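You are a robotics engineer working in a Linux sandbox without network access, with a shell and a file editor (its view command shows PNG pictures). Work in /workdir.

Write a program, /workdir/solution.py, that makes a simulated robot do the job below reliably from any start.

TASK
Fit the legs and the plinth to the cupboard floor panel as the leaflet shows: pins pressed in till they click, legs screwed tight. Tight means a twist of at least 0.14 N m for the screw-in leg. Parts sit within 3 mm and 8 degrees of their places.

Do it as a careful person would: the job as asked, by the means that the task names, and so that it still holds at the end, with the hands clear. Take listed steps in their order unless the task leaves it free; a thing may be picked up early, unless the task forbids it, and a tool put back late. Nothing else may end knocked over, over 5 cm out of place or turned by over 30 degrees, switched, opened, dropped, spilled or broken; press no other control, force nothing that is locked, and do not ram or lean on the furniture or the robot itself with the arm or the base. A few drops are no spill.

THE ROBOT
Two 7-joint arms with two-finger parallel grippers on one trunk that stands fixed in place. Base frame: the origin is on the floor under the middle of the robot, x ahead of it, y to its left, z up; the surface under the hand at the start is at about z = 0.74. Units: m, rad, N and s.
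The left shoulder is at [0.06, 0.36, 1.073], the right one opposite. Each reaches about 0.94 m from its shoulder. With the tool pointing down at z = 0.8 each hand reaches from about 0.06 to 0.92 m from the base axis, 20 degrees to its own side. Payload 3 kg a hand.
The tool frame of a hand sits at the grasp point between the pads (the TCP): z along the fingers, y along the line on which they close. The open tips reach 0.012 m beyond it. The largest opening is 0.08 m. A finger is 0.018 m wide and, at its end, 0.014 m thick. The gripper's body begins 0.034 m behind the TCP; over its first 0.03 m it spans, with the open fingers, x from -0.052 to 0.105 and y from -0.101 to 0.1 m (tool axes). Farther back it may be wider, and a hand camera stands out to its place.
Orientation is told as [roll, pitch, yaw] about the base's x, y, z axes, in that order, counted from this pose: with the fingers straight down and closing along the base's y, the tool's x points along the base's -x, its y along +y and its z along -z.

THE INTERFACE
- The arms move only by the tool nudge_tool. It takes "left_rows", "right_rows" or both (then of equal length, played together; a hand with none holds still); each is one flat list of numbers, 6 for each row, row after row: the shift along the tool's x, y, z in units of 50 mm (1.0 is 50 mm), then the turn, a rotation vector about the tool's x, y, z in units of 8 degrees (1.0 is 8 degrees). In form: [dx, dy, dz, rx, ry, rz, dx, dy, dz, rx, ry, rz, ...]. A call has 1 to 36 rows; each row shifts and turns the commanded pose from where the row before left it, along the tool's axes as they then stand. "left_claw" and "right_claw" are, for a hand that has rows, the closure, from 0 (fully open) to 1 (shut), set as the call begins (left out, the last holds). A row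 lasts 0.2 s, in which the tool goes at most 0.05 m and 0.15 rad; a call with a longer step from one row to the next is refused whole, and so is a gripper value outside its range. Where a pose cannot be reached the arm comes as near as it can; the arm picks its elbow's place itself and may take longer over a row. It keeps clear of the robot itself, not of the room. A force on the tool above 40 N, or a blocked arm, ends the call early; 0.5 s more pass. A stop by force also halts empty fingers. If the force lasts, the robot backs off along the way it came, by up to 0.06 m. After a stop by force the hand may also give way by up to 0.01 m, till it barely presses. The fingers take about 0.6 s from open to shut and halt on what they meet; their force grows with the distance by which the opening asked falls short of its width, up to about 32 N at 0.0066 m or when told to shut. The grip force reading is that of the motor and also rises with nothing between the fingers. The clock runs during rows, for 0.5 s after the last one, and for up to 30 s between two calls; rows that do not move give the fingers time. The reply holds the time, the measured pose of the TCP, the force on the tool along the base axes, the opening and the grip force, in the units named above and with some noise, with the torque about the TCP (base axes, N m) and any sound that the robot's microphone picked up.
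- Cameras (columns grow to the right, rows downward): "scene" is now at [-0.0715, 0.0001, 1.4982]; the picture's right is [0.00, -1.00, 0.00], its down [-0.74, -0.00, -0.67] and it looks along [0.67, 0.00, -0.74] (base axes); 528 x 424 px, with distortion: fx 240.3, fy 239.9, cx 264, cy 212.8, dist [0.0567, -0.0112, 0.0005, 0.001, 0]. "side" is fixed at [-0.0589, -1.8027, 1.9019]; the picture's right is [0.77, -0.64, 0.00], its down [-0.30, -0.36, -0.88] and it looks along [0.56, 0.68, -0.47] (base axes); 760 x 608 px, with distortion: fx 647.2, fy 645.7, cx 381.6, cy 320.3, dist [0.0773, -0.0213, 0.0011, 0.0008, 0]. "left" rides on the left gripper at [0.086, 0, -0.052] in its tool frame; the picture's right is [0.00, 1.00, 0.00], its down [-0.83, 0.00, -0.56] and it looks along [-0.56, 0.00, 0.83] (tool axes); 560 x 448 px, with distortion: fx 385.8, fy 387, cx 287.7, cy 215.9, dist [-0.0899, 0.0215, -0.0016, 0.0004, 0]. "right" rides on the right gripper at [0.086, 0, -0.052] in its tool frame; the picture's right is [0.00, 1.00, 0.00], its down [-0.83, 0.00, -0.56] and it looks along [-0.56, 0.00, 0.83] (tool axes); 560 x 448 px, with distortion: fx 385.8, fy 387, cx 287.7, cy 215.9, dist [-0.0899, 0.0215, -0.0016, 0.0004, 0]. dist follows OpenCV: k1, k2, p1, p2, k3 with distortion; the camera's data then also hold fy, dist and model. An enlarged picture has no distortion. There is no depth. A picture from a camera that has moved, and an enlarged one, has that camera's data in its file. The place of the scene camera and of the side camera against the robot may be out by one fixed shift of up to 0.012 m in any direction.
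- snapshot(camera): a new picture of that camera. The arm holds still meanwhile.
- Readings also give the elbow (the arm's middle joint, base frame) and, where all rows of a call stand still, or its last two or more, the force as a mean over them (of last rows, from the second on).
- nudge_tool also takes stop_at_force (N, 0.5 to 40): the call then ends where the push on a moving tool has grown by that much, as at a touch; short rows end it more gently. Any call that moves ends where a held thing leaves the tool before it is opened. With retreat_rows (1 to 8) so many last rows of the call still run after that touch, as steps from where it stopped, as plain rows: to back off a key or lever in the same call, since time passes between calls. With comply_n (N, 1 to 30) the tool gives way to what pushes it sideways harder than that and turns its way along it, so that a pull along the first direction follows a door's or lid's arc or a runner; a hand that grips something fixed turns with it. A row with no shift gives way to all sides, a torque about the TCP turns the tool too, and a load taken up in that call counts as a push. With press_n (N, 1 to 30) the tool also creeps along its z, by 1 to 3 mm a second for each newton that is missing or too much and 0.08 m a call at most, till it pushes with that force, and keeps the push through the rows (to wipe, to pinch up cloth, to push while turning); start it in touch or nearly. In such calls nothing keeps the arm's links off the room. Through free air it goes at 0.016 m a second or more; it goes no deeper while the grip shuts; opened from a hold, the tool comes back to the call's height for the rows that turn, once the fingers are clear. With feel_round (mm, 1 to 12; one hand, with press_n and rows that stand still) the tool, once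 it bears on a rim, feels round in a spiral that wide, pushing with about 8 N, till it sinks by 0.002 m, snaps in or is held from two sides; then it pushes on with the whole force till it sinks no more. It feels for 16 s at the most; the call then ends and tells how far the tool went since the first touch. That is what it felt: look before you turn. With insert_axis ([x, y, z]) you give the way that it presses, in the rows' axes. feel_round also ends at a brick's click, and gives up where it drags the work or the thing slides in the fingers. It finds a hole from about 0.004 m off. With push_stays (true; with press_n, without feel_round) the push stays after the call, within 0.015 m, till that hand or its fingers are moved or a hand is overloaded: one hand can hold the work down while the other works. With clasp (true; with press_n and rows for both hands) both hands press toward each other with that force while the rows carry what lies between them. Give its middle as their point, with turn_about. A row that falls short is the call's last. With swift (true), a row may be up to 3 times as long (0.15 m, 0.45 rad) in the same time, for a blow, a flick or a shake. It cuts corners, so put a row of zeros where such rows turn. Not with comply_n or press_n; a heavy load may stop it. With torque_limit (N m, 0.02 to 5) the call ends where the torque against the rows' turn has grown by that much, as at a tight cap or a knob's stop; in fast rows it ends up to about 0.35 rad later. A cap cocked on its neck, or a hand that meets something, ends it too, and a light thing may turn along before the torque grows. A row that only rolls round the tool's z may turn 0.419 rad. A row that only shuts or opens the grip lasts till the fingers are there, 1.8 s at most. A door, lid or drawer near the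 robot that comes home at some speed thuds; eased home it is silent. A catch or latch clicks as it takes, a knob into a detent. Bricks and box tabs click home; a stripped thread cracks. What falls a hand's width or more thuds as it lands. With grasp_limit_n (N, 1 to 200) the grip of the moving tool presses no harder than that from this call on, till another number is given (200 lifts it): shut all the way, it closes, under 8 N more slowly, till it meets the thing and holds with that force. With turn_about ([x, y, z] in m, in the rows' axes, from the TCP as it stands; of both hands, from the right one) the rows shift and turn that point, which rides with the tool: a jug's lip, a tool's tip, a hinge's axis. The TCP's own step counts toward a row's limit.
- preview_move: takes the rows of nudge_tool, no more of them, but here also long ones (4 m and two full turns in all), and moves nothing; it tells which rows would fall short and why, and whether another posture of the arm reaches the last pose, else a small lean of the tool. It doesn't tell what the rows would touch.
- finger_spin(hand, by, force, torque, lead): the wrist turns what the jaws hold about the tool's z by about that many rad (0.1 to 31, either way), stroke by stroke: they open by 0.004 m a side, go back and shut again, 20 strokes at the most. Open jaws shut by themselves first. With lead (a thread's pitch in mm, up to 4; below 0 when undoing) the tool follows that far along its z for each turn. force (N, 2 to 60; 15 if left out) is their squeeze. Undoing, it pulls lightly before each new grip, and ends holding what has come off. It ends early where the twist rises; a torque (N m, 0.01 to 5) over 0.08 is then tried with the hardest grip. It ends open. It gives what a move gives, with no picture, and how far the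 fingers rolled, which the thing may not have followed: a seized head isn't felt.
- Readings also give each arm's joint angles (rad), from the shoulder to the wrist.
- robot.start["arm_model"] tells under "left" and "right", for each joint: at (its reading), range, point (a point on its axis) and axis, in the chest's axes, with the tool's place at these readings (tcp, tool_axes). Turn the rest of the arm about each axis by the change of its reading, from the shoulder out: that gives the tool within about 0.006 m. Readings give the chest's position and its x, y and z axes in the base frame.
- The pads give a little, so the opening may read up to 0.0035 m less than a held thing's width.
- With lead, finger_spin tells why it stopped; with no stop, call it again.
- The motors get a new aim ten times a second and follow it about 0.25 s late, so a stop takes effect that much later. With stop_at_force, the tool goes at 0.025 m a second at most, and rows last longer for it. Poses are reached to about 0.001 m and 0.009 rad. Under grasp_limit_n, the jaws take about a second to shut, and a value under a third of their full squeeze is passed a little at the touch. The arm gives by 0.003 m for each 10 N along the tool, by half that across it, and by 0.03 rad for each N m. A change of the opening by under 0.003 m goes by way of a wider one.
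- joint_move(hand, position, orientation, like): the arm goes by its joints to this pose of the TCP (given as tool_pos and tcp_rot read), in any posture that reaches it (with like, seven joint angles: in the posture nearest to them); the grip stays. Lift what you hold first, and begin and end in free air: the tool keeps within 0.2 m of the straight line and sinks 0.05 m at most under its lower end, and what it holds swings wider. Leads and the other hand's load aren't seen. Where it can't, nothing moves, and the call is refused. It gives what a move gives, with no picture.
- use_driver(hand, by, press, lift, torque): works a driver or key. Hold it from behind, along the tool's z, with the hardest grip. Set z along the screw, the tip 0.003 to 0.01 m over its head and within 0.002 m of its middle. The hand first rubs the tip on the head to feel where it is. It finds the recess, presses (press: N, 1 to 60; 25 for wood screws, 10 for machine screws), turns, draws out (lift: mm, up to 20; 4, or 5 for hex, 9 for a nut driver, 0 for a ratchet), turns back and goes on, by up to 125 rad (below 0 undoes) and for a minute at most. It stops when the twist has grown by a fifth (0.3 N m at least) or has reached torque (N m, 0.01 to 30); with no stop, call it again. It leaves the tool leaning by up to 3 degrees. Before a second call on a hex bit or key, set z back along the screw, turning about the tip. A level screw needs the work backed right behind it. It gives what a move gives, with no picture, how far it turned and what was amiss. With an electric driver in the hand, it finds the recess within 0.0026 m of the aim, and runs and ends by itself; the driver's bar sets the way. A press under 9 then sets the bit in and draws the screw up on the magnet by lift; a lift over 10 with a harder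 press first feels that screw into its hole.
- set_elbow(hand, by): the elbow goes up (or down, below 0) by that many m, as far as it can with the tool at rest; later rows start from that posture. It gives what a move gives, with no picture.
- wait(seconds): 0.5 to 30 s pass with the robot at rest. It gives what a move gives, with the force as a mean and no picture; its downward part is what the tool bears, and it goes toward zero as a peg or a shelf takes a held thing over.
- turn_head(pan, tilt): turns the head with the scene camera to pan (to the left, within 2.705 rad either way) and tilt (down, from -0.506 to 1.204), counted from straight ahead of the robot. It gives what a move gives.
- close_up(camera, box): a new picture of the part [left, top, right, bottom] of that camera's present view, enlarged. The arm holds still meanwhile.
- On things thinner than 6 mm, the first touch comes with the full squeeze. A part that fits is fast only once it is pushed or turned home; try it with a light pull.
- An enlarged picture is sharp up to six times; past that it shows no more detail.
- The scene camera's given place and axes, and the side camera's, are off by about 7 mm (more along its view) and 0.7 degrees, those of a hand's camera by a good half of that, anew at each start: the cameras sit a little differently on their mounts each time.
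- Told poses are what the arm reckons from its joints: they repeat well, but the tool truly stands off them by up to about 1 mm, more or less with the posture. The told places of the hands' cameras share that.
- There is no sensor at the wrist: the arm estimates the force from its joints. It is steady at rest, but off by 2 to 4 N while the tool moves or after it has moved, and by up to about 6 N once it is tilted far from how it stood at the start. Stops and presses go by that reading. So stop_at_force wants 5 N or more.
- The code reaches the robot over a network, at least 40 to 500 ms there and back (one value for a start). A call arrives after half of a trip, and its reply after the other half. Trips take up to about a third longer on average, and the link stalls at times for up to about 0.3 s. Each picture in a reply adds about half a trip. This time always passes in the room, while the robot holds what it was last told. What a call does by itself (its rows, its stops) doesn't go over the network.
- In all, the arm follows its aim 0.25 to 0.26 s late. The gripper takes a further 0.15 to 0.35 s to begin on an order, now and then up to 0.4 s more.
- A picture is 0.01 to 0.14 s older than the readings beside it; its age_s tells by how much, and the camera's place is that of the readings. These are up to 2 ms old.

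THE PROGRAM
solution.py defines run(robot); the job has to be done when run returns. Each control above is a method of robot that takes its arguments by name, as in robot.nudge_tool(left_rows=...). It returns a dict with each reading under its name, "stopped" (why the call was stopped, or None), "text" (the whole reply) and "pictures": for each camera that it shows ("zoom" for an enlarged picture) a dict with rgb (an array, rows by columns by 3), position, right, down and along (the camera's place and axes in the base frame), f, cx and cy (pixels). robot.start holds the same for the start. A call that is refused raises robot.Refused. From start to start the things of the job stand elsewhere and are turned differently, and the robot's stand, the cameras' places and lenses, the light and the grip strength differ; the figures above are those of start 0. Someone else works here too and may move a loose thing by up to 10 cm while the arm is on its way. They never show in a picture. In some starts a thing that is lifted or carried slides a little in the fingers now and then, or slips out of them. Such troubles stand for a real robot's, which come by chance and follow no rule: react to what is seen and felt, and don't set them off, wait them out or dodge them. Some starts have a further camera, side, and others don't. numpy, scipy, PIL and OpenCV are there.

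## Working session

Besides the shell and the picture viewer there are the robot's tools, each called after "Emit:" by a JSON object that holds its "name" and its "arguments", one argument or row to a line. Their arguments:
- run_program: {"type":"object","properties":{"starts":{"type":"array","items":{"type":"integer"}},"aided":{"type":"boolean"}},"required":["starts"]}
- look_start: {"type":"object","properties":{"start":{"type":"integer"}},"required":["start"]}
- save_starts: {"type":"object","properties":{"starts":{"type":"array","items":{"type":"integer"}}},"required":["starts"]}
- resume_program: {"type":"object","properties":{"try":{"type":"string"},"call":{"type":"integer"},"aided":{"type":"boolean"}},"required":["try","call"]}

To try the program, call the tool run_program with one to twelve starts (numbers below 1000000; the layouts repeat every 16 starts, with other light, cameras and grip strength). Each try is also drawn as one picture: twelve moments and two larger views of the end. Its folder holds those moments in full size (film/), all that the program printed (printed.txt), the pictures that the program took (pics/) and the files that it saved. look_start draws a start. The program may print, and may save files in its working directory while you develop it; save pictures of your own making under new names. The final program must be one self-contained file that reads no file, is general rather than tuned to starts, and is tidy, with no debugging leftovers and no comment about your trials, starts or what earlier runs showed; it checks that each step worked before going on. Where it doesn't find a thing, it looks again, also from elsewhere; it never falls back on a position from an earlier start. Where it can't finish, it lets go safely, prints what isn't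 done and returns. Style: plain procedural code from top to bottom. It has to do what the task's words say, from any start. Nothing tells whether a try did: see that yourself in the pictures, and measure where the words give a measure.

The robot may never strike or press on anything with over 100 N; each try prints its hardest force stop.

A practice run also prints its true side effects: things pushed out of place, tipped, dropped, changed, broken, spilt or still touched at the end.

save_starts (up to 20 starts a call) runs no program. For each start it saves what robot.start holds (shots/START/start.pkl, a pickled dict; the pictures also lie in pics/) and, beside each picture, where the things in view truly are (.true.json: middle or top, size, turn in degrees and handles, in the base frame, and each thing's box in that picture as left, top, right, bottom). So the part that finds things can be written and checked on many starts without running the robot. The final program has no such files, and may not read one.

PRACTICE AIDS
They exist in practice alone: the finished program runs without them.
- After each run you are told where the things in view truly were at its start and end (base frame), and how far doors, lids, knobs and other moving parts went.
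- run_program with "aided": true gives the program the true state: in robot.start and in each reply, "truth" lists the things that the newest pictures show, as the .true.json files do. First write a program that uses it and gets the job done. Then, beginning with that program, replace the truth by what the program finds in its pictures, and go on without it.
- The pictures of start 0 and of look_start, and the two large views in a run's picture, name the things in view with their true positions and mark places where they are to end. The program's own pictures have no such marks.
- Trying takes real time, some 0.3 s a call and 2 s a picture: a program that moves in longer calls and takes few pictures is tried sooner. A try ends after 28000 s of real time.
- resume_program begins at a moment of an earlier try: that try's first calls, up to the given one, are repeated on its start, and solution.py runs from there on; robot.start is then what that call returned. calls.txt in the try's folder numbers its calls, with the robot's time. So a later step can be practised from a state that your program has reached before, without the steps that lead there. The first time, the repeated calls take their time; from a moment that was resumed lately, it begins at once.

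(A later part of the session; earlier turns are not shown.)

View /workdir/v/sv.png

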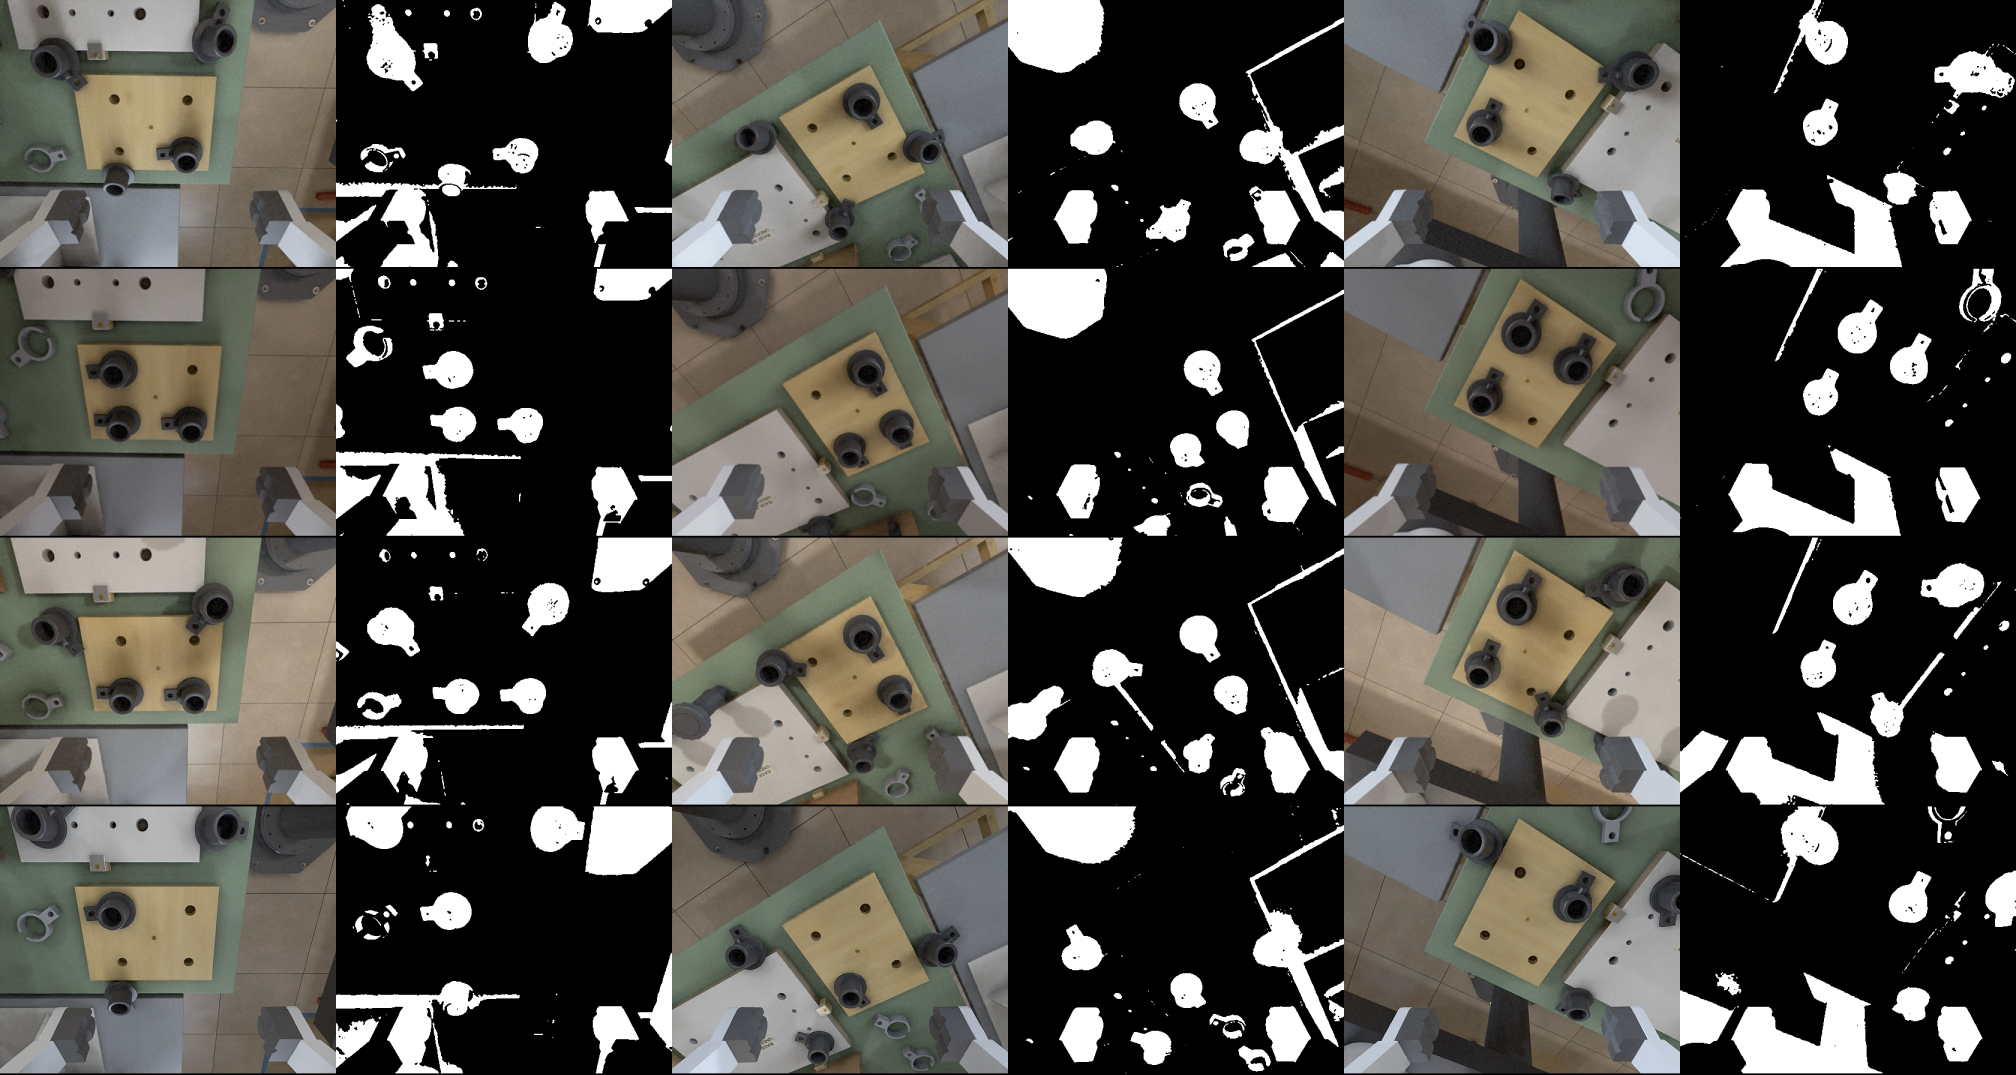

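```bash
cd /workdir; ls -la . src dev | head -120; wc -l src/*.py
```

```text
.:
total 84
drwxr-xr-x  9 agent agent  4096 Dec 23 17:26 .
drwxr-xr-x 22 root  root   4096 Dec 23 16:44 ..
drwxr-xr-x  3 agent agent  4096 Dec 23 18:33 dev
drwxr-xr-x  2 agent agent  4096 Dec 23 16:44 pics
drwxr-xr-x 39 agent agent  4096 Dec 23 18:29 runs
drwxr-xr-x 18 agent agent  4096 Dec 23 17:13 shots
-rw-r--r--  1 agent agent 46312 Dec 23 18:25 solution.py
drwxr-xr-x  2 agent agent  4096 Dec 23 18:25 src
drwxr-xr-x  3 agent agent  4096 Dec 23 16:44 start0
drwxr-xr-x  2 agent agent  4096 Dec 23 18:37 v

dev:
total 232
drwxr-xr-x 3 agent agent  4096 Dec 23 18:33 .
drwxr-xr-x 9 agent agent  4096 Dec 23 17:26 ..
-rw-r--r-- 1 agent agent  1609 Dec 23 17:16 base0.py
-rw-r--r-- 1 agent agent  1130 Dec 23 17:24 cal0.py
-rw-r--r-- 1 agent agent   997 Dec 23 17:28 cal15.pkl
-rw-r--r-- 1 agent agent 10741 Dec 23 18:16 cals.pkl
-rw-r--r-- 1 agent agent 12249 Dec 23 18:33 cals2.pkl
-rw-r--r-- 1 agent agent  3826 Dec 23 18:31 common.py
-rw-r--r-- 1 agent agent   544 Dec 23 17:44 lay.py
-rw-r--r-- 1 agent agent  1082 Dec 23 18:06 m_col.py
-rw-r--r-- 1 agent agent  1111 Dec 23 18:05 m_hand.py
-rw-r--r-- 1 agent agent  1534 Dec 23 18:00 m_leaf.py
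-rw-r--r-- 1 agent agent  1663 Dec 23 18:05 m_plinth.py
-rw-r--r-- 1 agent agent  1311 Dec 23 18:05 m_plinth2.py
-rw-r--r-- 1 agent agent   807 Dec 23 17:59 m_racks.py
-rw-r--r-- 1 agent agent  5004 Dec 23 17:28 meas.py
-rw-r--r-- 1 agent agent  2520 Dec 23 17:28 meas2.py
-rw-r--r-- 1 agent agent  1079 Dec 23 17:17 mont.py
-rw-r--r-- 1 agent agent  1067 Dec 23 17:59 ortho.py
-rw-r--r-- 1 agent agent   600 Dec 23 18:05 plinths.pkl
-rw-r--r-- 1 agent agent   212 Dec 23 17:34 showlog.py
-rw-r--r-- 1 agent agent   222 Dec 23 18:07 showsurvey.py
-rw-r--r-- 1 agent agent  2213 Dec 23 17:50 survey.py
-rw-r--r-- 1 agent agent  1264 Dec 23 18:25 survey2.py
-rw-r--r-- 1 agent agent   835 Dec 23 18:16 t_cal.py
-rw-r--r-- 1 agent agent  1049 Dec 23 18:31 t_cal2.py
-rw-r--r-- 1 agent agent  1779 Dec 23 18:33 t_det.py
-rw-r--r-- 1 agent agent   770 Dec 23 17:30 t_ik.py
-rw-r--r-- 1 agent agent   394 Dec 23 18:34 t_mask.py
-rw-r--r-- 1 agent agent   892 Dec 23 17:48 t_views.py
-rw-r--r-- 1 agent agent 54106 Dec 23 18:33 truths.pkl
drwxr-xr-x 2 agent agent  4096 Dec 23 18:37 w
-rw-r--r-- 1 agent agent  3826 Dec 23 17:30 x1.py
-rw-r--r-- 1 agent agent  1035 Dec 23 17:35 x2.py
-rw-r--r-- 1 agent agent  2356 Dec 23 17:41 x3.py
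-rw-r--r-- 1 agent agent  4174 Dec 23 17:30 x_base.py
-rw-r--r-- 1 agent agent  1325 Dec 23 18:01 y1.py
-rw-r--r-- 1 agent agent  5737 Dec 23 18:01 y_base.py

src:
total 76
drwxr-xr-x 2 agent agent  4096 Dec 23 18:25 .
drwxr-xr-x 9 agent agent  4096 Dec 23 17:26 ..
-rw-r--r-- 1 agent agent  1648 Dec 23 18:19 a_head.py
-rw-r--r-- 1 agent agent  6765 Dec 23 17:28 b_shape.py
-rw-r--r-- 1 agent agent  6657 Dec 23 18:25 c_arm.py
-rw-r--r-- 1 agent agent  5002 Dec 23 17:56 d_edge.py
-rw-r--r-- 1 agent agent  4687 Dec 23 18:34 e_parts.py
-rw-r--r-- 1 agent agent  4139 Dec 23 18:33 f_view.py
-rw-r--r-- 1 agent agent 11275 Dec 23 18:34 g_find.py
-rw-r--r-- 1 agent agent  2374 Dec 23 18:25 h_room.py
-rw-r--r-- 1 agent agent  4260 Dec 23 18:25 i_move.py
   72 src/a_head.py
  137 src/b_shape.py
  139 src/c_arm.py
   96 src/d_edge.py
   84 src/e_parts.py
   74 src/f_view.py
  193 src/g_find.py
   52 src/h_room.py
   92 src/i_move.py
  939 total
```

```bash
cd /workdir; cat src/a_head.py src/b_shape.py src/c_arm.py src/d_edge.py
```

```text
"""Fit sockets, pins, ring clips, legs and the plinth to the cupboard floor panel, in the leaflet's order."""
from types import SimpleNamespace as Record

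import cv2
import numpy as np
from scipy import ndimage
from scipy.spatial import ConvexHull
from scipy.spatial.transform import Rotation

MM = 0.001
DEG = np.pi / 180
HANDS = ("left", "right")
UP = np.array([0.0, 0.0, 1.0])


# ---------------------------------------------------------------- poses (4 x 4 matrices)

def pose(place=(0, 0, 0), axes=None):
    T = np.eye(4)
    T[:3, 3] = place
    if axes is not None:
        T[:3, :3] = axes
    return T


def turn(axis, angle):
    """A pose that turns about the x (0), y (1) or z (2) axis."""
    T = np.eye(4)
    i, j = (axis + 1) % 3, (axis + 2) % 3
    T[i, i] = T[j, j] = np.cos(angle)
    T[j, i] = np.sin(angle)
    T[i, j] = -T[j, i]
    return T


def step_pose(d):
    """The pose of a small step: three shifts and a rotation vector."""
    return pose(d[:3], cv2.Rodrigues(np.array(d[3:6], float))[0])


def pose_step(T):
    return np.r_[T[:3, 3], Rotation.from_matrix(T[:3, :3]).as_rotvec()]


def inverse(T):
    return pose(-T[:3, 3] @ T[:3, :3], T[:3, :3].T)


def carry(T, points):
    return np.asarray(points) @ T[:3, :3].T + T[:3, 3]


def shifted(T, by):
    return pose(T[:3, 3] + by, T[:3, :3])


def unit(v):
    return v / np.maximum(np.linalg.norm(v, axis=-1, keepdims=True), 1e-12)


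def angle_between(a, b):
    return float(np.arccos(np.clip(unit(a) @ unit(b), -1, 1)))


def wrapped(angle):
    return (angle + np.pi) % (2 * np.pi) - np.pi


def heading(T):
    return float(np.arctan2(T[1, 0], T[0, 0]))


# ---------------------------------------------------------------- shapes, built of rods and blocks (given in mm)

def rod(radius, z0, z1, x=0.0, y=0.0, top_radius=None):
    r1 = radius if top_radius is None else top_radius
    r = max(radius, r1)
    return Record(round=True, r0=radius * MM, r1=r1 * MM, axis=np.array([x, y]) * MM,
                  lo=np.array([x - r, y - r, z0]) * MM, hi=np.array([x + r, y + r, z1]) * MM)


def block(x0, x1, y0, y1, z0, z1):
    return Record(round=False, lo=np.array([x0, y0, z0]) * MM, hi=np.array([x1, y1, z1]) * MM)


def solid_gap(s, p):
    """How far the points lie outside one rod or block (below 0: inside), never overrated."""
    if not s.round:
        return np.maximum(s.lo - p, p - s.hi).max(axis=-1)
    z = p[..., 2]
    radius = s.r0 + (s.r1 - s.r0) * np.clip((z - s.lo[2]) / (s.hi[2] - s.lo[2]), 0, 1)
    aside = np.hypot(p[..., 0] - s.axis[0], p[..., 1] - s.axis[1]) - radius
    return np.maximum(aside, np.maximum(s.lo[2] - z, z - s.hi[2]))


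def shape_gap(shape, p):
    gap = np.min([solid_gap(s, p) for s in shape.solids], axis=0)
    for c in shape.cuts:
        gap = np.maximum(gap, -solid_gap(c, p))
    return gap


def spread(a, b, spacing):
    n = max(int(round((b - a) / spacing)), 1)
    return a + (np.arange(n) + 0.5) * (b - a) / n


def solid_edges(s, spacing):
    """Points on the edges of one rod or block, and the edges' directions."""
    points, ways = [], []
    if s.round:
        for r, z in ((s.r0, s.lo[2]), (s.r1, s.hi[2])):
            a = spread(0, 2 * np.pi, min(spacing / r, 0.3))
            points.append(np.c_[s.axis[0] + r * np.cos(a), s.axis[1] + r * np.sin(a), 0 * a + z])
            ways.append(np.c_[-np.sin(a), np.cos(a), 0 * a])
    else:
        for k in range(3):
            along = spread(s.lo[k], s.hi[k], spacing)
            for u in (s.lo, s.hi):
                for v in (s.lo, s.hi):
                    p = np.zeros((len(along), 3))
                    p[:, k], p[:, (k + 1) % 3], p[:, (k + 2) % 3] = along, u[(k + 1) % 3], v[(k + 2) % 3]
                    points.append(p)
                    ways.append(np.tile(np.eye(3)[k], (len(along), 1)))
    return np.vstack(points), np.vstack(ways)


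def solid_skin(s, spacing):
    """Points all over the surface of one rod or block."""
    ticks = [np.linspace(a, b, int(np.ceil((b - a) / spacing)) + 1) for a, b in zip(s.lo, s.hi)]
    if s.round:
        rings = [(s.r0 + (s.r1 - s.r0) * (z - s.lo[2]) / (s.hi[2] - s.lo[2]), z) for z in ticks[2]]
        rings += [(r, z) for rim, z in (rings[0], rings[-1]) for r in np.arange(spacing / 3, rim, spacing)]
        circles = [(r, z, spread(0, 2 * np.pi, spacing / r)) for r, z in rings]
        return np.vstack([np.c_[s.axis[0] + r * np.cos(a), s.axis[1] + r * np.sin(a), 0 * a + z]
                          for r, z, a in circles])
    faces = [[t[[0, -1]] if i == k else t for i, t in enumerate(ticks)] for k in range(3)]
    return np.vstack([np.stack(np.meshgrid(*face), -1).reshape(-1, 3) for face in faces])


def make_shape(solids, cuts=(), edge_spacing=2.0, skin_spacing=1.5):
    """A shape with its true edges (creases of the whole body) and a cloud of surface points."""
    through = [Record(**{**vars(c), "lo": c.lo - 0.2 * MM * UP, "hi": c.hi + 0.2 * MM * UP}) for c in cuts]
    shape = Record(solids=list(solids), cuts=through, spacing=edge_spacing * MM)
    every = list(solids) + list(cuts)
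    points, ways = (np.vstack(a) for a in zip(*[solid_edges(s, shape.spacing) for s in every]))
    across = unit(np.cross(ways, [0.37, 0.55, 0.75]))
    a = spread(0, 2 * np.pi, np.pi / 16)[:, None, None]
    ring = points + 0.25 * MM * (np.cos(a) * across + np.sin(a) * np.cross(ways, across))
    filled = (shape_gap(shape, ring) < 0).mean(axis=0)
    crease = (abs(filled - 0.5) > 0.08) & (filled > 0.1) & (filled < 0.9)
    shape.edges, shape.ways, shape.convex = points[crease], ways[crease], filled[crease] < 0.5
    skin = np.vstack([solid_skin(s, skin_spacing * MM) for s in every])
    shape.skin = skin[abs(shape_gap(shape, skin)) < 0.05 * MM]
    shape.lo, shape.hi = shape.skin.min(axis=0), shape.skin.max(axis=0)
    shape.middle = (shape.lo + shape.hi) / 2
    shape.radius = np.linalg.norm(shape.skin - shape.middle, axis=1).max()
    return shape


def ray_span(s, start, way):
    """Where rays enter and leave one rod or block."""
    way = np.where(abs(way) < 1e-9, 1e-9, way)
    a, b = (s.lo - start) / way, (s.hi - start) / way
    enter, leave = np.minimum(a, b).max(axis=1), np.maximum(a, b).min(axis=1)
    if s.round:
        off, flat = start[:, :2] - s.axis, way[:, :2]
        square, mixed = (flat ** 2).sum(axis=1), (off * flat).sum(axis=1)
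        root = np.sqrt(np.maximum(mixed ** 2 - square * ((off ** 2).sum(axis=1) - min(s.r0, s.r1) ** 2), 0))
        enter, leave = np.maximum(enter, (-mixed - root) / square), np.minimum(leave, (root - mixed) / square)
    return enter, leave


def hidden_by(shape, points, eye, least=0.6 * MM):
    """Which points the shape hides from the eye; all in the shape's frame."""
    reach = np.linalg.norm(eye - points, axis=1)
    way = (eye - points) / reach[:, None]
    cuts = [ray_span(c, points, way) for c in shape.cuts]
    hidden = np.zeros(len(points), bool)
    for s in shape.solids:
        enter, leave = ray_span(s, points, way)
        enter, leave = np.maximum(enter, 0), np.minimum(leave, reach)
        through = leave - enter
        for a, b in cuts:
            through -= np.maximum(np.minimum(leave, b) - np.maximum(enter, a), 0)
        hidden |= through > least
    return hidden


def visible_edges(shape, eye):
    """The creases and the rods' outlines that an eye sees: points and directions, in the shape's frame."""
    points, ways = [shape.edges], [shape.ways]
    for s in shape.solids:
        if s.round and s.hi[2] - s.lo[2] > 3 * MM:
            off, slope = eye[:2] - s.axis, (s.r1 - s.r0) / (s.hi[2] - s.lo[2])
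            cosine = (s.r0 + slope * (eye[2] - s.lo[2])) / max(np.hypot(*off), 1e-9)
            if abs(cosine) < 0.95:
                z = spread(s.lo[2], s.hi[2], shape.spacing / 2)
                r = s.r0 + slope * (z - s.lo[2])
                for a in np.arctan2(off[1], off[0]) + np.array([-1, 1]) * np.arccos(cosine):
                    p = np.c_[s.axis[0] + r * np.cos(a), s.axis[1] + r * np.sin(a), z]
                    p = p[abs(shape_gap(shape, p)) < 0.05 * MM]
                    points.append(p)
                    ways.append(np.tile(unit(np.array([slope * np.cos(a), slope * np.sin(a), 1])), (len(p), 1)))
    points, ways = np.vstack(points), np.vstack(ways)
    seen = ~hidden_by(shape, points, eye) & (abs((unit(eye - points) * ways).sum(axis=1)) < 0.95)
    return points[seen], ways[seen]


# ---------------------------------------------------------------- the arms: reach, paths and calls

DOWNWARD = turn(1, np.pi)


def told_tool(reply, hand):
    axes = Rotation.from_euler("xyz", reply[hand + "_tcp_rot"]).as_matrix() @ DOWNWARD[:3, :3]
    return pose(reply[hand + "_tool_pos"], axes)


def told_camera(picture):
    u, _, vt = np.linalg.svd(np.c_[picture["right"], picture["down"], picture["along"]])
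    return pose(picture["position"], u @ vt)


def make_arm(robot, hand):
    start, model = robot.start, robot.start["arm_model"][hand]
    chest = pose(start["chest position"], np.array(start["chest axes"]).T)
    tool = told_tool(start, hand)
    return Record(robot=robot, hand=hand, tool=tool, aim=tool, joints=np.array(start[hand + "_joint angles"]),
                  opening=start[hand + "_opening"], force=np.zeros(3), held=None,
                  lens=inverse(tool) @ told_camera(start["pictures"][hand]), picture=start["pictures"][hand],
                  mount=np.eye(4), bench=np.eye(4), white=np.zeros(3),
                  at=np.array(model["at"]), limits=np.array(model["range"]),
                  points=carry(chest, model["point"]), axes=unit(np.array(model["axis"]) @ chest[:3, :3].T),
                  tool_at=chest @ pose(model["tcp"], np.array(model["tool_axes"]).T))


def forward(arm, joints):
    """For many sets of joint angles: the tool's poses, and each joint's place and axis."""
    n = len(joints)
    R, p = np.tile(np.eye(3), (n, 1, 1)), np.zeros((n, 3))
    places, axes = np.zeros((n, 7, 3)), np.zeros((n, 7, 3))
    for i in range(7):
        places[:, i], axes[:, i] = R @ arm.points[i] + p, R @ arm.axes[i]
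        K = np.cross(np.eye(3), arm.axes[i])
        angle = (joints[:, i] - arm.at[i])[:, None, None]
        R = R @ (np.eye(3) + np.sin(angle) * K + (1 - np.cos(angle)) * (K @ K))
        p = places[:, i] - R @ arm.points[i]
    tools = np.tile(np.eye(4), (n, 1, 1))
    tools[:, :3, :3], tools[:, :3, 3] = R @ arm.tool_at[:3, :3], R @ arm.tool_at[:3, 3] + p
    return tools, places, axes


def lean_and_yaw(tools):
    """Split orientations into a yaw of the downward tool and the lean (a rotation vector) that follows it."""
    z = tools[..., :3, 2]
    lean = unit(np.cross(-UP, z)) * np.arccos(np.clip(-z[..., 2:], -1, 1))
    x = Rotation.from_rotvec(-lean).apply(np.array(tools[..., :3, 0]))
    return lean, np.arctan2(-x[..., 1], -x[..., 0])


def bearing(arm, tools):
    """The direction from the shoulder to the wrist."""
    wrist = tools[..., :3, 3] - 0.2 * tools[..., :3, 2] - arm.points[0]
    return np.arctan2(wrist[..., 1], wrist[..., 0])


def solve_joints(arm, tools):
    """Joint angles (elbow up) for many tool poses, and how easy each is: below 0 it is out of reach."""
    low, high = arm.limits.T
    swing = bearing(arm, tools) - bearing(arm, arm.tool_at)
    roll = lean_and_yaw(tools)[1] - lean_and_yaw(arm.tool_at)[1] - swing
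    joints = np.tile(arm.at, (len(tools), 1))
    joints[:, 0] += np.sign(arm.axes[0, 2]) * swing
    middle = (low[6] + high[6]) / 2
    joints[:, 6] = middle + wrapped(joints[:, 6] + np.sign(arm.axes[6, 2]) * roll - middle)
    give = np.array([1, 1, 0.25, 1, 1, 1, 1])
    for _ in range(22):
        now, places, axes = forward(arm, joints)
        error = np.c_[tools[:, :3, 3] - now[:, :3, 3],
                      0.3 * Rotation.from_matrix(tools[:, :3, :3] @ now[:, :3, :3].transpose(0, 2, 1)).as_rotvec()]
        J = np.concatenate([np.cross(axes, now[:, None, :3, 3] - places), 0.3 * axes], axis=2) * give[:, None]
        change = give * (J @ np.linalg.solve(J.transpose(0, 2, 1) @ J + 2e-4 * np.eye(6), error[..., None]))[..., 0]
        joints = joints + change / np.maximum(abs(change).max(axis=1, keepdims=True) / 0.4, 1)
        joints[:, 3] = np.clip(joints[:, 3], 0.55, high[3] + 0.2)
    ease = np.minimum(joints - low, high - joints).min(axis=1) - 0.12
    ease = np.minimum(ease, joints[:, 3] - 0.72)
    return joints, np.where(np.linalg.norm(error, axis=1) < 1 * MM, ease, -1.0)


def reach_path(arm, stops, step=0.045):
    """Tool poses from the present aim through the stops, resting at each and rolling as the wrist's range allows."""
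    tools = np.array([arm.aim] + list(stops))
    leans, yaws = lean_and_yaw(tools)
    rolls = np.r_[arm.joints[6], solve_joints(arm, tools[1:])[0][:, 6]] * np.sign(arm.axes[6, 2])
    path = []
    for i in range(len(stops)):
        yaw = wrapped(yaws[i + 1] - yaws[i])
        if abs(yaw) > 0.5:
            expected = rolls[i + 1] - rolls[i] + bearing(arm, tools[i + 1]) - bearing(arm, tools[i])
            yaw = expected + wrapped(yaw - expected)
        shift, lean = tools[i + 1, :3, 3] - tools[i, :3, 3], leans[i + 1] - leans[i]
        count = int(max(np.linalg.norm(shift) / step, (abs(yaw) + np.linalg.norm(lean)) / 0.14)) + 1
        for s in np.arange(1, count + 1) / count:
            path.append(step_pose(np.r_[tools[i, :3, 3] + s * shift, leans[i] + s * lean])
                        @ turn(2, yaws[i] + s * yaw) @ DOWNWARD)
        if i + 1 < len(stops) and count > 1:
            path.append(path[-1])
    return path


def as_rows(start, path):
    steps = [pose_step(inverse(a) @ b) for a, b in zip([start] + path, path)]
    return [float(x) for d in steps for x in np.r_[d[:3] / 0.05, d[3:] / (8 * DEG)]]


def take_readings(arm, reply):
    arm.tool, arm.joints = told_tool(reply, arm.hand), np.array(reply[arm.hand + "_joint angles"])
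    arm.opening, arm.force = reply[arm.hand + "_opening"], np.array(reply[arm.hand + "_wrist_force"])
    return reply


def pose_gap(a, b):
    """The distance and the angle between two poses."""
    d = pose_step(inverse(a) @ b)
    return np.linalg.norm(d[:3]), np.linalg.norm(d[3:])


def follow(arm, path, claw=None, **options):
    """Send the tool along a path (told base frame) and keep track of the pose that the robot is left aiming at."""
    if claw is not None:
        options[arm.hand + "_claw"] = float(np.clip(claw, 0, 1))
    for k in range(0, len(path), 36):
        part = path[k:k + 36]
        reply = take_readings(arm, arm.robot.nudge_tool(**{arm.hand + "_rows": as_rows(arm.aim, part)}, **options))
        if "now the measured one" in reply["text"] or "out of reach" in reply["text"]:
            arm.aim = arm.tool
        elif reply["stopped"]:
            way = unit(part[-1][:3, 3] - arm.aim[:3, 3])
            nearest = min([arm.aim] + part, key=lambda T: pose_gap(T, arm.tool)[0])
            arm.aim = shifted(nearest, way * (way @ (arm.tool[:3, 3] - nearest[:3, 3])))
        else:
            arm.aim = part[-1]
            continue
        break
    return reply


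# ---------------------------------------------------------------- fitting a shape to the edges in pictures

def to_pixels(view, q):
    """Pixels of points that are given in the camera's frame."""
    return view.f * q[..., :2] / np.maximum(q[..., 2:], 0.01) + view.centre


def project(view, points):
    return to_pixels(view, carry(inverse(view.camera), points))


def in_frame(view, uv, border=2):
    rows, columns = view.rgb.shape[:2]
    return (uv[..., 0] > border) & (uv[..., 0] < columns - 1 - border) & \
           (uv[..., 1] > border) & (uv[..., 1] < rows - 1 - border)


def sample(image, uv):
    uv = uv.astype(np.float32)
    return cv2.remap(image, uv[..., 0], uv[..., 1], cv2.INTER_LINEAR, borderMode=cv2.BORDER_REPLICATE)


def match_edges(shape, T, view, reach, screens):
    """For each edge point that the view should show, the three best steps in colour across the edge."""
    seen_as = inverse(view.camera) @ T
    points, ways = visible_edges(shape, inverse(seen_as)[:3, 3])
    keep = in_frame(view, to_pixels(view, carry(seen_as, points)), 4)
    for screen, at in list(screens) + [(view.fingers, view.tool)]:
        local = inverse(at)
        keep &= ~hidden_by(screen, carry(local @ T, points), carry(local, view.camera[:3, 3]))
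    if keep.sum() < 6:
        return None
    points, ways = points[keep], ways[keep]
    q = carry(seen_as, points)
    uv = to_pixels(view, q)
    along = unit(to_pixels(view, carry(seen_as, points + 0.1 * MM * ways)) - uv)
    normal = np.c_[-along[:, 1], along[:, 0]]
    pixel = float(np.median(q[:, 2])) / view.f
    pitch = max(reach / pixel / 14, 0.7)
    count = max(int(reach / pixel / pitch), 3) + 2
    offsets = np.arange(-count, count + 1) * pitch
    line = uv[:, None] + offsets[None, :, None] * normal[:, None]
    breadth = min(0.6 * MM / pixel, 4.0)
    profile = np.mean([sample(view.tones, line + k * breadth * along[:, None]) for k in (-1, -0.5, 0, 0.5, 1)], axis=0)
    change = np.linalg.norm(profile[:, 2:] - profile[:, :-2], axis=2) + 1e-3
    contrast = change / (profile[:, 1:-1].mean(axis=2) + 25)
    before, here, after = change[:, :-2], change[:, 1:-1], change[:, 2:]
    peaks = np.where((here >= before) & (here > after), contrast[:, 1:-1], 0)
    best = np.argsort(-peaks, axis=1)[:, :3]
    a, b, c, height = (np.take_along_axis(m, best, axis=1) for m in (before, here, after, peaks))
    where = offsets[2:-2][best] + pitch * np.clip(0.5 * (a - c) / np.minimum(a - 2 * b + c, -1e-9), -0.5, 0.5)
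    floor = 2.5 * np.percentile(contrast, 30) + 0.01
    strength = np.clip(height / floor - 0.8, 0, None)
    return Record(view=view, points=points, normal=normal, pixel=pixel, strength=strength / (1 + strength),
                  target=(uv * normal).sum(axis=1)[:, None] + where)


def edge_terms(match, T, width):
    """Weights, misfits (pixels) and their slopes for a step of the thing and for a step of the camera."""
    view = match.view
    seen_as = inverse(view.camera) @ T
    q = carry(seen_as, match.points)
    misfit = (to_pixels(view, q) * match.normal).sum(axis=1)[:, None] - match.target
    scale = max(width / match.pixel, 0.7)
    belief = match.strength * np.exp(-0.5 * (misfit / scale) ** 2)
    total = belief.sum(axis=1)
    weight = total / (total + 0.15) * match.strength.max(axis=1) / (1 + (0.15 * MM / match.pixel) ** 2)
    slope = view.f / q[:, 2:] * np.c_[match.normal, -(match.normal * q[:, :2]).sum(axis=1) / q[:, 2]]
    own = slope @ seen_as[:3, :3]
    return Record(weight=weight, misfit=(belief * misfit).sum(axis=1) / (total + 1e-12), support=belief.max(axis=1),
                  by_thing=np.c_[own, np.cross(match.points, own)], by_camera=-np.c_[slope, np.cross(q, slope)])


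def fit_pose(shape, T, views, reaches=(4, 2.5, 1.5, 1, 0.7), screens=(), sure=None):
    """Move the pose till the shape's edges lie on those in the views. Gives the pose and the share of edges met.

    reaches: how far (mm) each round looks for edges. screens: shapes that may stand in front.
    sure: the spread (m, rad) of the given pose along its six ways, where something is known about it.
    """
    given, matches = T, []
    stiffness = np.zeros(6) if sure is None else 4 / np.asarray(sure) ** 2
    damping = 1 / np.r_[[10 * MM] * 3, [0.3] * 3] ** 2
    for reach in reaches:
        matches = [m for m in (match_edges(shape, T, v, reach * MM, screens) for v in views) if m]
        if not matches:
            return T, 0.0
        for width in (0.6, 0.45, 0.3):
            normal, right = np.diag(stiffness + damping), stiffness * pose_step(inverse(given) @ T)
            for t in (edge_terms(m, T, width * reach * MM) for m in matches):
                normal += t.by_thing.T * t.weight @ t.by_thing
                right += t.by_thing.T * t.weight @ t.misfit
            T = T @ step_pose(-np.linalg.solve(normal, right))
    support = np.concatenate([edge_terms(m, T, 0.4 * MM).support for m in matches])
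    return T, float(np.minimum(support / 0.5, 1).mean())
```

```bash
cd /workdir; cat src/e_parts.py src/f_view.py
```

```text
# ---------------------------------------------------------------- the parts, the bench and the hand
# The bench frame lies on the panel's top, in the middle of its holes: x away from the robot, y to its left.

def orientations(steepest, step, yaws):
    """Rotations that lean the z axis by up to that much in all directions, each with so many turns about it."""
    rings = [(lean, spread(0, 2 * np.pi, step * DEG / max(np.sin(lean), 0.01)))
             for lean in np.arange(0, steepest + 1, step) * DEG]
    return np.array([(turn(2, way) @ turn(1, lean) @ turn(2, yaw - way))[:3, :3] for lean, ways in rings
                     for way in ways for yaw in np.arange(yaws) * 2 * np.pi / yaws])


def make_kind(name, count, solids, cuts, spacing, fittings=(), **facts):
    """A kind of part. core: a ball inside it (x, y, z, radius in mm). turns: how it may lie."""
    kind, body = make_shape(solids + list(fittings), cuts, spacing, spacing), make_shape(solids, cuts, spacing, 10)
    corners = body.edges[ConvexHull(body.edges).vertices].astype(np.float32)
    vars(kind).update(facts, name=name, count=count, body=body, corners=corners[::len(corners) // 100 + 1])
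    return kind


SOCKET = make_kind(
    "socket", 4, [rod(27.8, 0, 4.3), rod(19, 4.3, 32), rod(19, 32, 33, top_radius=18), rod(7, -12, 0),
                  block(20, 46.6, -10.8, 10.8, 0, 4.3), block(17, 25.6, -4.5, 4.5, 1, 15.4)],
    [rod(13.5, 8, 33), rod(4.5, 0, 4.3, 37)], 2.0,
    colour="dark", core=(0, 0, 16, 14), rests=(8, 36), cell=4 * MM, turns=orientations(180, 36, 9), round=False)
PIN = make_kind(
    "pin", 4, [rod(6.95, 0, 11.6), rod(3.8, -16, 0)], [], 1.0,
    colour="orange", core=(0, 0, 5.8, 3), rests=(-10, 28), cell=2.5 * MM, turns=orientations(180, 22.5, 1), round=True)
CLIP = make_kind(
    "clip", 2, [rod(23.7, 0, 13.2), block(-46, -21, -8.9, 8.9, 0, 13.2)],
    [rod(19.65, 0, 13.2), rod(4.25, 0, 13.2, -38), block(15, 30, -5.1, 5.1, 0, 13.2)], 2.0,
    colour="grey", core=(-27, 0, 6.6, 3), rests=(0, 20), cell=3 * MM, turns=orientations(25, 25, 16), round=False)
LEG = make_kind(
    "leg", 4, [rod(27.1, 56, 66.5), rod(15.9, 2, 56), rod(17.3, 0, 2), rod(10.5, -21.5, 0)],
    [rod(19.5, 66, 66.5)], 2.5,
    colour="dark", core=(0, 0, 35, 13), rests=(4, 62), cell=4 * MM, turns=orientations(180, 18, 1), round=True)
PLINTH = make_kind(
    "plinth", 1, [block(-16, 0, -148, 148, 0, 98)], [], 4.0,
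    [s for y in (105, -105) for s in (block(0, 2, y - 12, y + 12, 22, 52), block(0, 17.5, y - 7, y + 7, 22, 33),
                                      rod(3.2, 10.5, 22, 11.7, y))],
    colour="wood", core=(-8, 0, 60, 5), rests=(45, 70), cell=6 * MM, turns=orientations(0, 15, 72), round=False)

SOCKET_HOLES = [(x, y) for x in (61.5, -61.5) for y in (105, -105)]
PIN_HOLES = [(x, y) for x in (24.5, -24.5) for y in (105, -105)]
PANEL = make_shape([block(-136.5, 103.5, -150, 150, -18, 0)],
                   [rod(7.5, -18, 0, *at) for at in SOCKET_HOLES] + [rod(3.9, -18, 0, *at) for at in PIN_HOLES],
                   edge_spacing=6, skin_spacing=20)

# What is fixed round the panel: the three racks, the clamps and the blocks that steady the plinth.
TABLE = -18 * MM
JIG = Record(cuts=[], solids=PANEL.solids + [
    block(-166.5, 38.5, 183, 340, -18, -2), block(-166.5, -6.5, -335, -190, -18, 8),
    block(23.5, 123.5, -290, -190, -18, -2), block(-9.5, 10.5, 141, 162, -18, 4), block(-9.5, 10.5, -162, -141, -18, 4),
    block(225, 420, -420, -151, -18, -12)
] + [block(x, x + 11, y - 12, y + 12, -18, -6) for x in (126, 157) for y in (60, -60)])
WORK_AREA = block(-230, 275, -385, 395, -18, 125)


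def finger_blocks(opening):
    """Both fingers in the tool's frame."""
    o = opening / 2 / MM
    return [block(-x, x, *sorted((side * (o + inner), side * (o + outer))), z0, z1) for side in (1, -1)
            for x, inner, outer, z0, z1 in ((9, 0, 14, -7, 12), (10, 4, 20, -16, -7), (10.5, 8, 26, -36, -16))]


HAND_BODY = [block(-24, 24, -104, 104, -60, -33), block(-33, 33, -104, 104, -100, -60),
             block(-54, 0, -20, 20, -100, -52), block(58, 107, -21, 21, -85, -33), block(28, 97, -12, 12, -125, -68)]
WRIST = [rod(50, -130, -85), rod(72, -260, -130)]
BODY_CLOUD = np.vstack([make_shape(HAND_BODY, skin_spacing=10).skin, make_shape(WRIST, skin_spacing=17).skin])
FINGER_CLOUD = make_shape(finger_blocks(0)[:3], skin_spacing=4.7).skin


def finger_cloud(opening):
    finger = FINGER_CLOUD + [0, opening / 2, 0]
    return np.vstack([finger, finger * [1, -1, 1]])


def hand_cloud(opening):
    return np.vstack([finger_cloud(opening), BODY_CLOUD])


def hand_shape(opening):
    return Record(solids=finger_blocks(opening) + HAND_BODY + WRIST, cuts=[])


# ---------------------------------------------------------------- pictures, the panel and the cameras' true places

def make_view(arm, picture):
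    view = Record(arm=arm, rgb=picture["rgb"], f=picture["f"], centre=np.array([picture["cx"], picture["cy"]]),
                  tones=cv2.GaussianBlur(picture["rgb"].astype(np.float32), (0, 0), 0.8), told=told_camera(picture),
                  fingers=Record(solids=finger_blocks(arm.opening), cuts=[]))
    place_view(view)
    return view


def place_view(view):
    """Set the poses of the view's camera and hand in the bench frame."""
    told = inverse(view.arm.bench) @ view.told
    view.camera, view.tool = told @ view.arm.mount, told @ inverse(view.arm.lens)


def white_mask(view):
    """The bright colourless surfaces of a picture."""
    least = view.tones.min(axis=2)
    shade = view.tones / np.median(view.tones[least >= np.percentile(least, 80)], axis=0)
    least, most = shade.min(axis=2), shade.max(axis=2)
    pale = cv2.GaussianBlur(np.clip(least - 1.5 * (most - least), 0, None), (0, 0), 1)
    mask = (pale > 0.5 * np.percentile(pale, 92)).astype(np.float32)
    return cv2.morphologyEx(mask, cv2.MORPH_OPEN, np.ones((7, 7)))


def locate_panel(view, height):
    """The panel's rough pose in a view from above, and how well it fits (1 at best)."""
    cell = 3 * MM
    ticks = np.arange(-110, 111) * cell
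    plain = np.stack(np.meshgrid(ticks, ticks, [0.0], indexing="ij"), -1)[:, :, 0]
    corner = np.r_[view.camera[:2, 3], height]
    uv = project(view, plain + corner)
    seen = np.where(in_frame(view, uv), 2 * sample(white_mask(view), uv) - 1, 0).astype(np.float32)
    patch = plain[35:-35, 35:-35]
    best = (0, None)
    for yaw in np.arange(-40, 41, 2) * DEG:
        flat = carry(turn(2, -yaw), patch)[..., :2]
        gap = np.maximum(PANEL.lo[:2] - flat, flat - PANEL.hi[:2]).max(axis=-1)
        pattern = np.where(gap < 0, 1.0, -1.0) * (gap < 18 * MM) * np.where(gap > -18 * MM, 1, 0.2)
        score = cv2.filter2D(seen, -1, pattern / abs(pattern).sum(), borderType=cv2.BORDER_CONSTANT)
        at = np.unravel_index(score.argmax(), score.shape)
        if score[at] > best[0]:
            best = (float(score[at]), pose(plain[at] + corner) @ turn(2, yaw))
    return best[::-1]


def calibrate(arm, views):
    """Fit the panel's pose and the camera's place on its mount to views of the panel. Gives the share of edges met."""
    outline, face = make_shape(PANEL.solids, edge_spacing=4, skin_spacing=20), Record(**vars(PANEL))
    for shape in (outline, face):
        shape.edges, shape.ways = (a[shape.edges[:, 2] > -0.1 * MM] for a in (shape.edges, shape.ways))
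    masks = [Record(**{**vars(v), "tones": cv2.blur(np.dstack([200 * white_mask(v)] * 3), (3, 3))}) for v in views]
    stiffness = np.r_[np.zeros(6), 4 / np.array([4 * MM] * 3 + [0.008] * 3) ** 2]
    for reach in (30, 20, 14, 10, 7, 5, 3, 2, 1.5, 1.5):
        shape, shown = (outline, masks) if reach > 2 else (face, views)
        matches = [m for m in (match_edges(shape, np.eye(4), v, reach * MM, []) for v in shown) if m]
        for width in (0.6, 0.45, 0.3):
            normal, right = np.diag(stiffness + 100.0), stiffness * np.r_[np.zeros(6), pose_step(arm.mount)]
            terms = [edge_terms(m, np.eye(4), width * reach * MM) for m in matches]
            for t in terms:
                slopes = np.c_[t.by_thing, t.by_camera]
                normal += slopes.T * t.weight @ slopes
                right += slopes.T * t.weight @ t.misfit
            change = -np.linalg.solve(normal, right)
            arm.bench, arm.mount = arm.bench @ step_pose(change[:6]), arm.mount @ step_pose(change[6:])
            for v in views + masks:
                place_view(v)
    spots = np.stack(np.meshgrid(np.linspace(-0.12, 0.09, 15), np.linspace(-0.13, 0.13, 15), 0.0), -1).reshape(1, -1, 3)
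    arm.white = np.median(np.vstack([sample(v.tones, project(v, spots))[in_frame(v, project(v, spots))]
                                     for v in views]), axis=0)
    return float(np.minimum(np.concatenate([t.support for t in terms]) / 0.5, 1).mean()) if matches else 0.0
```

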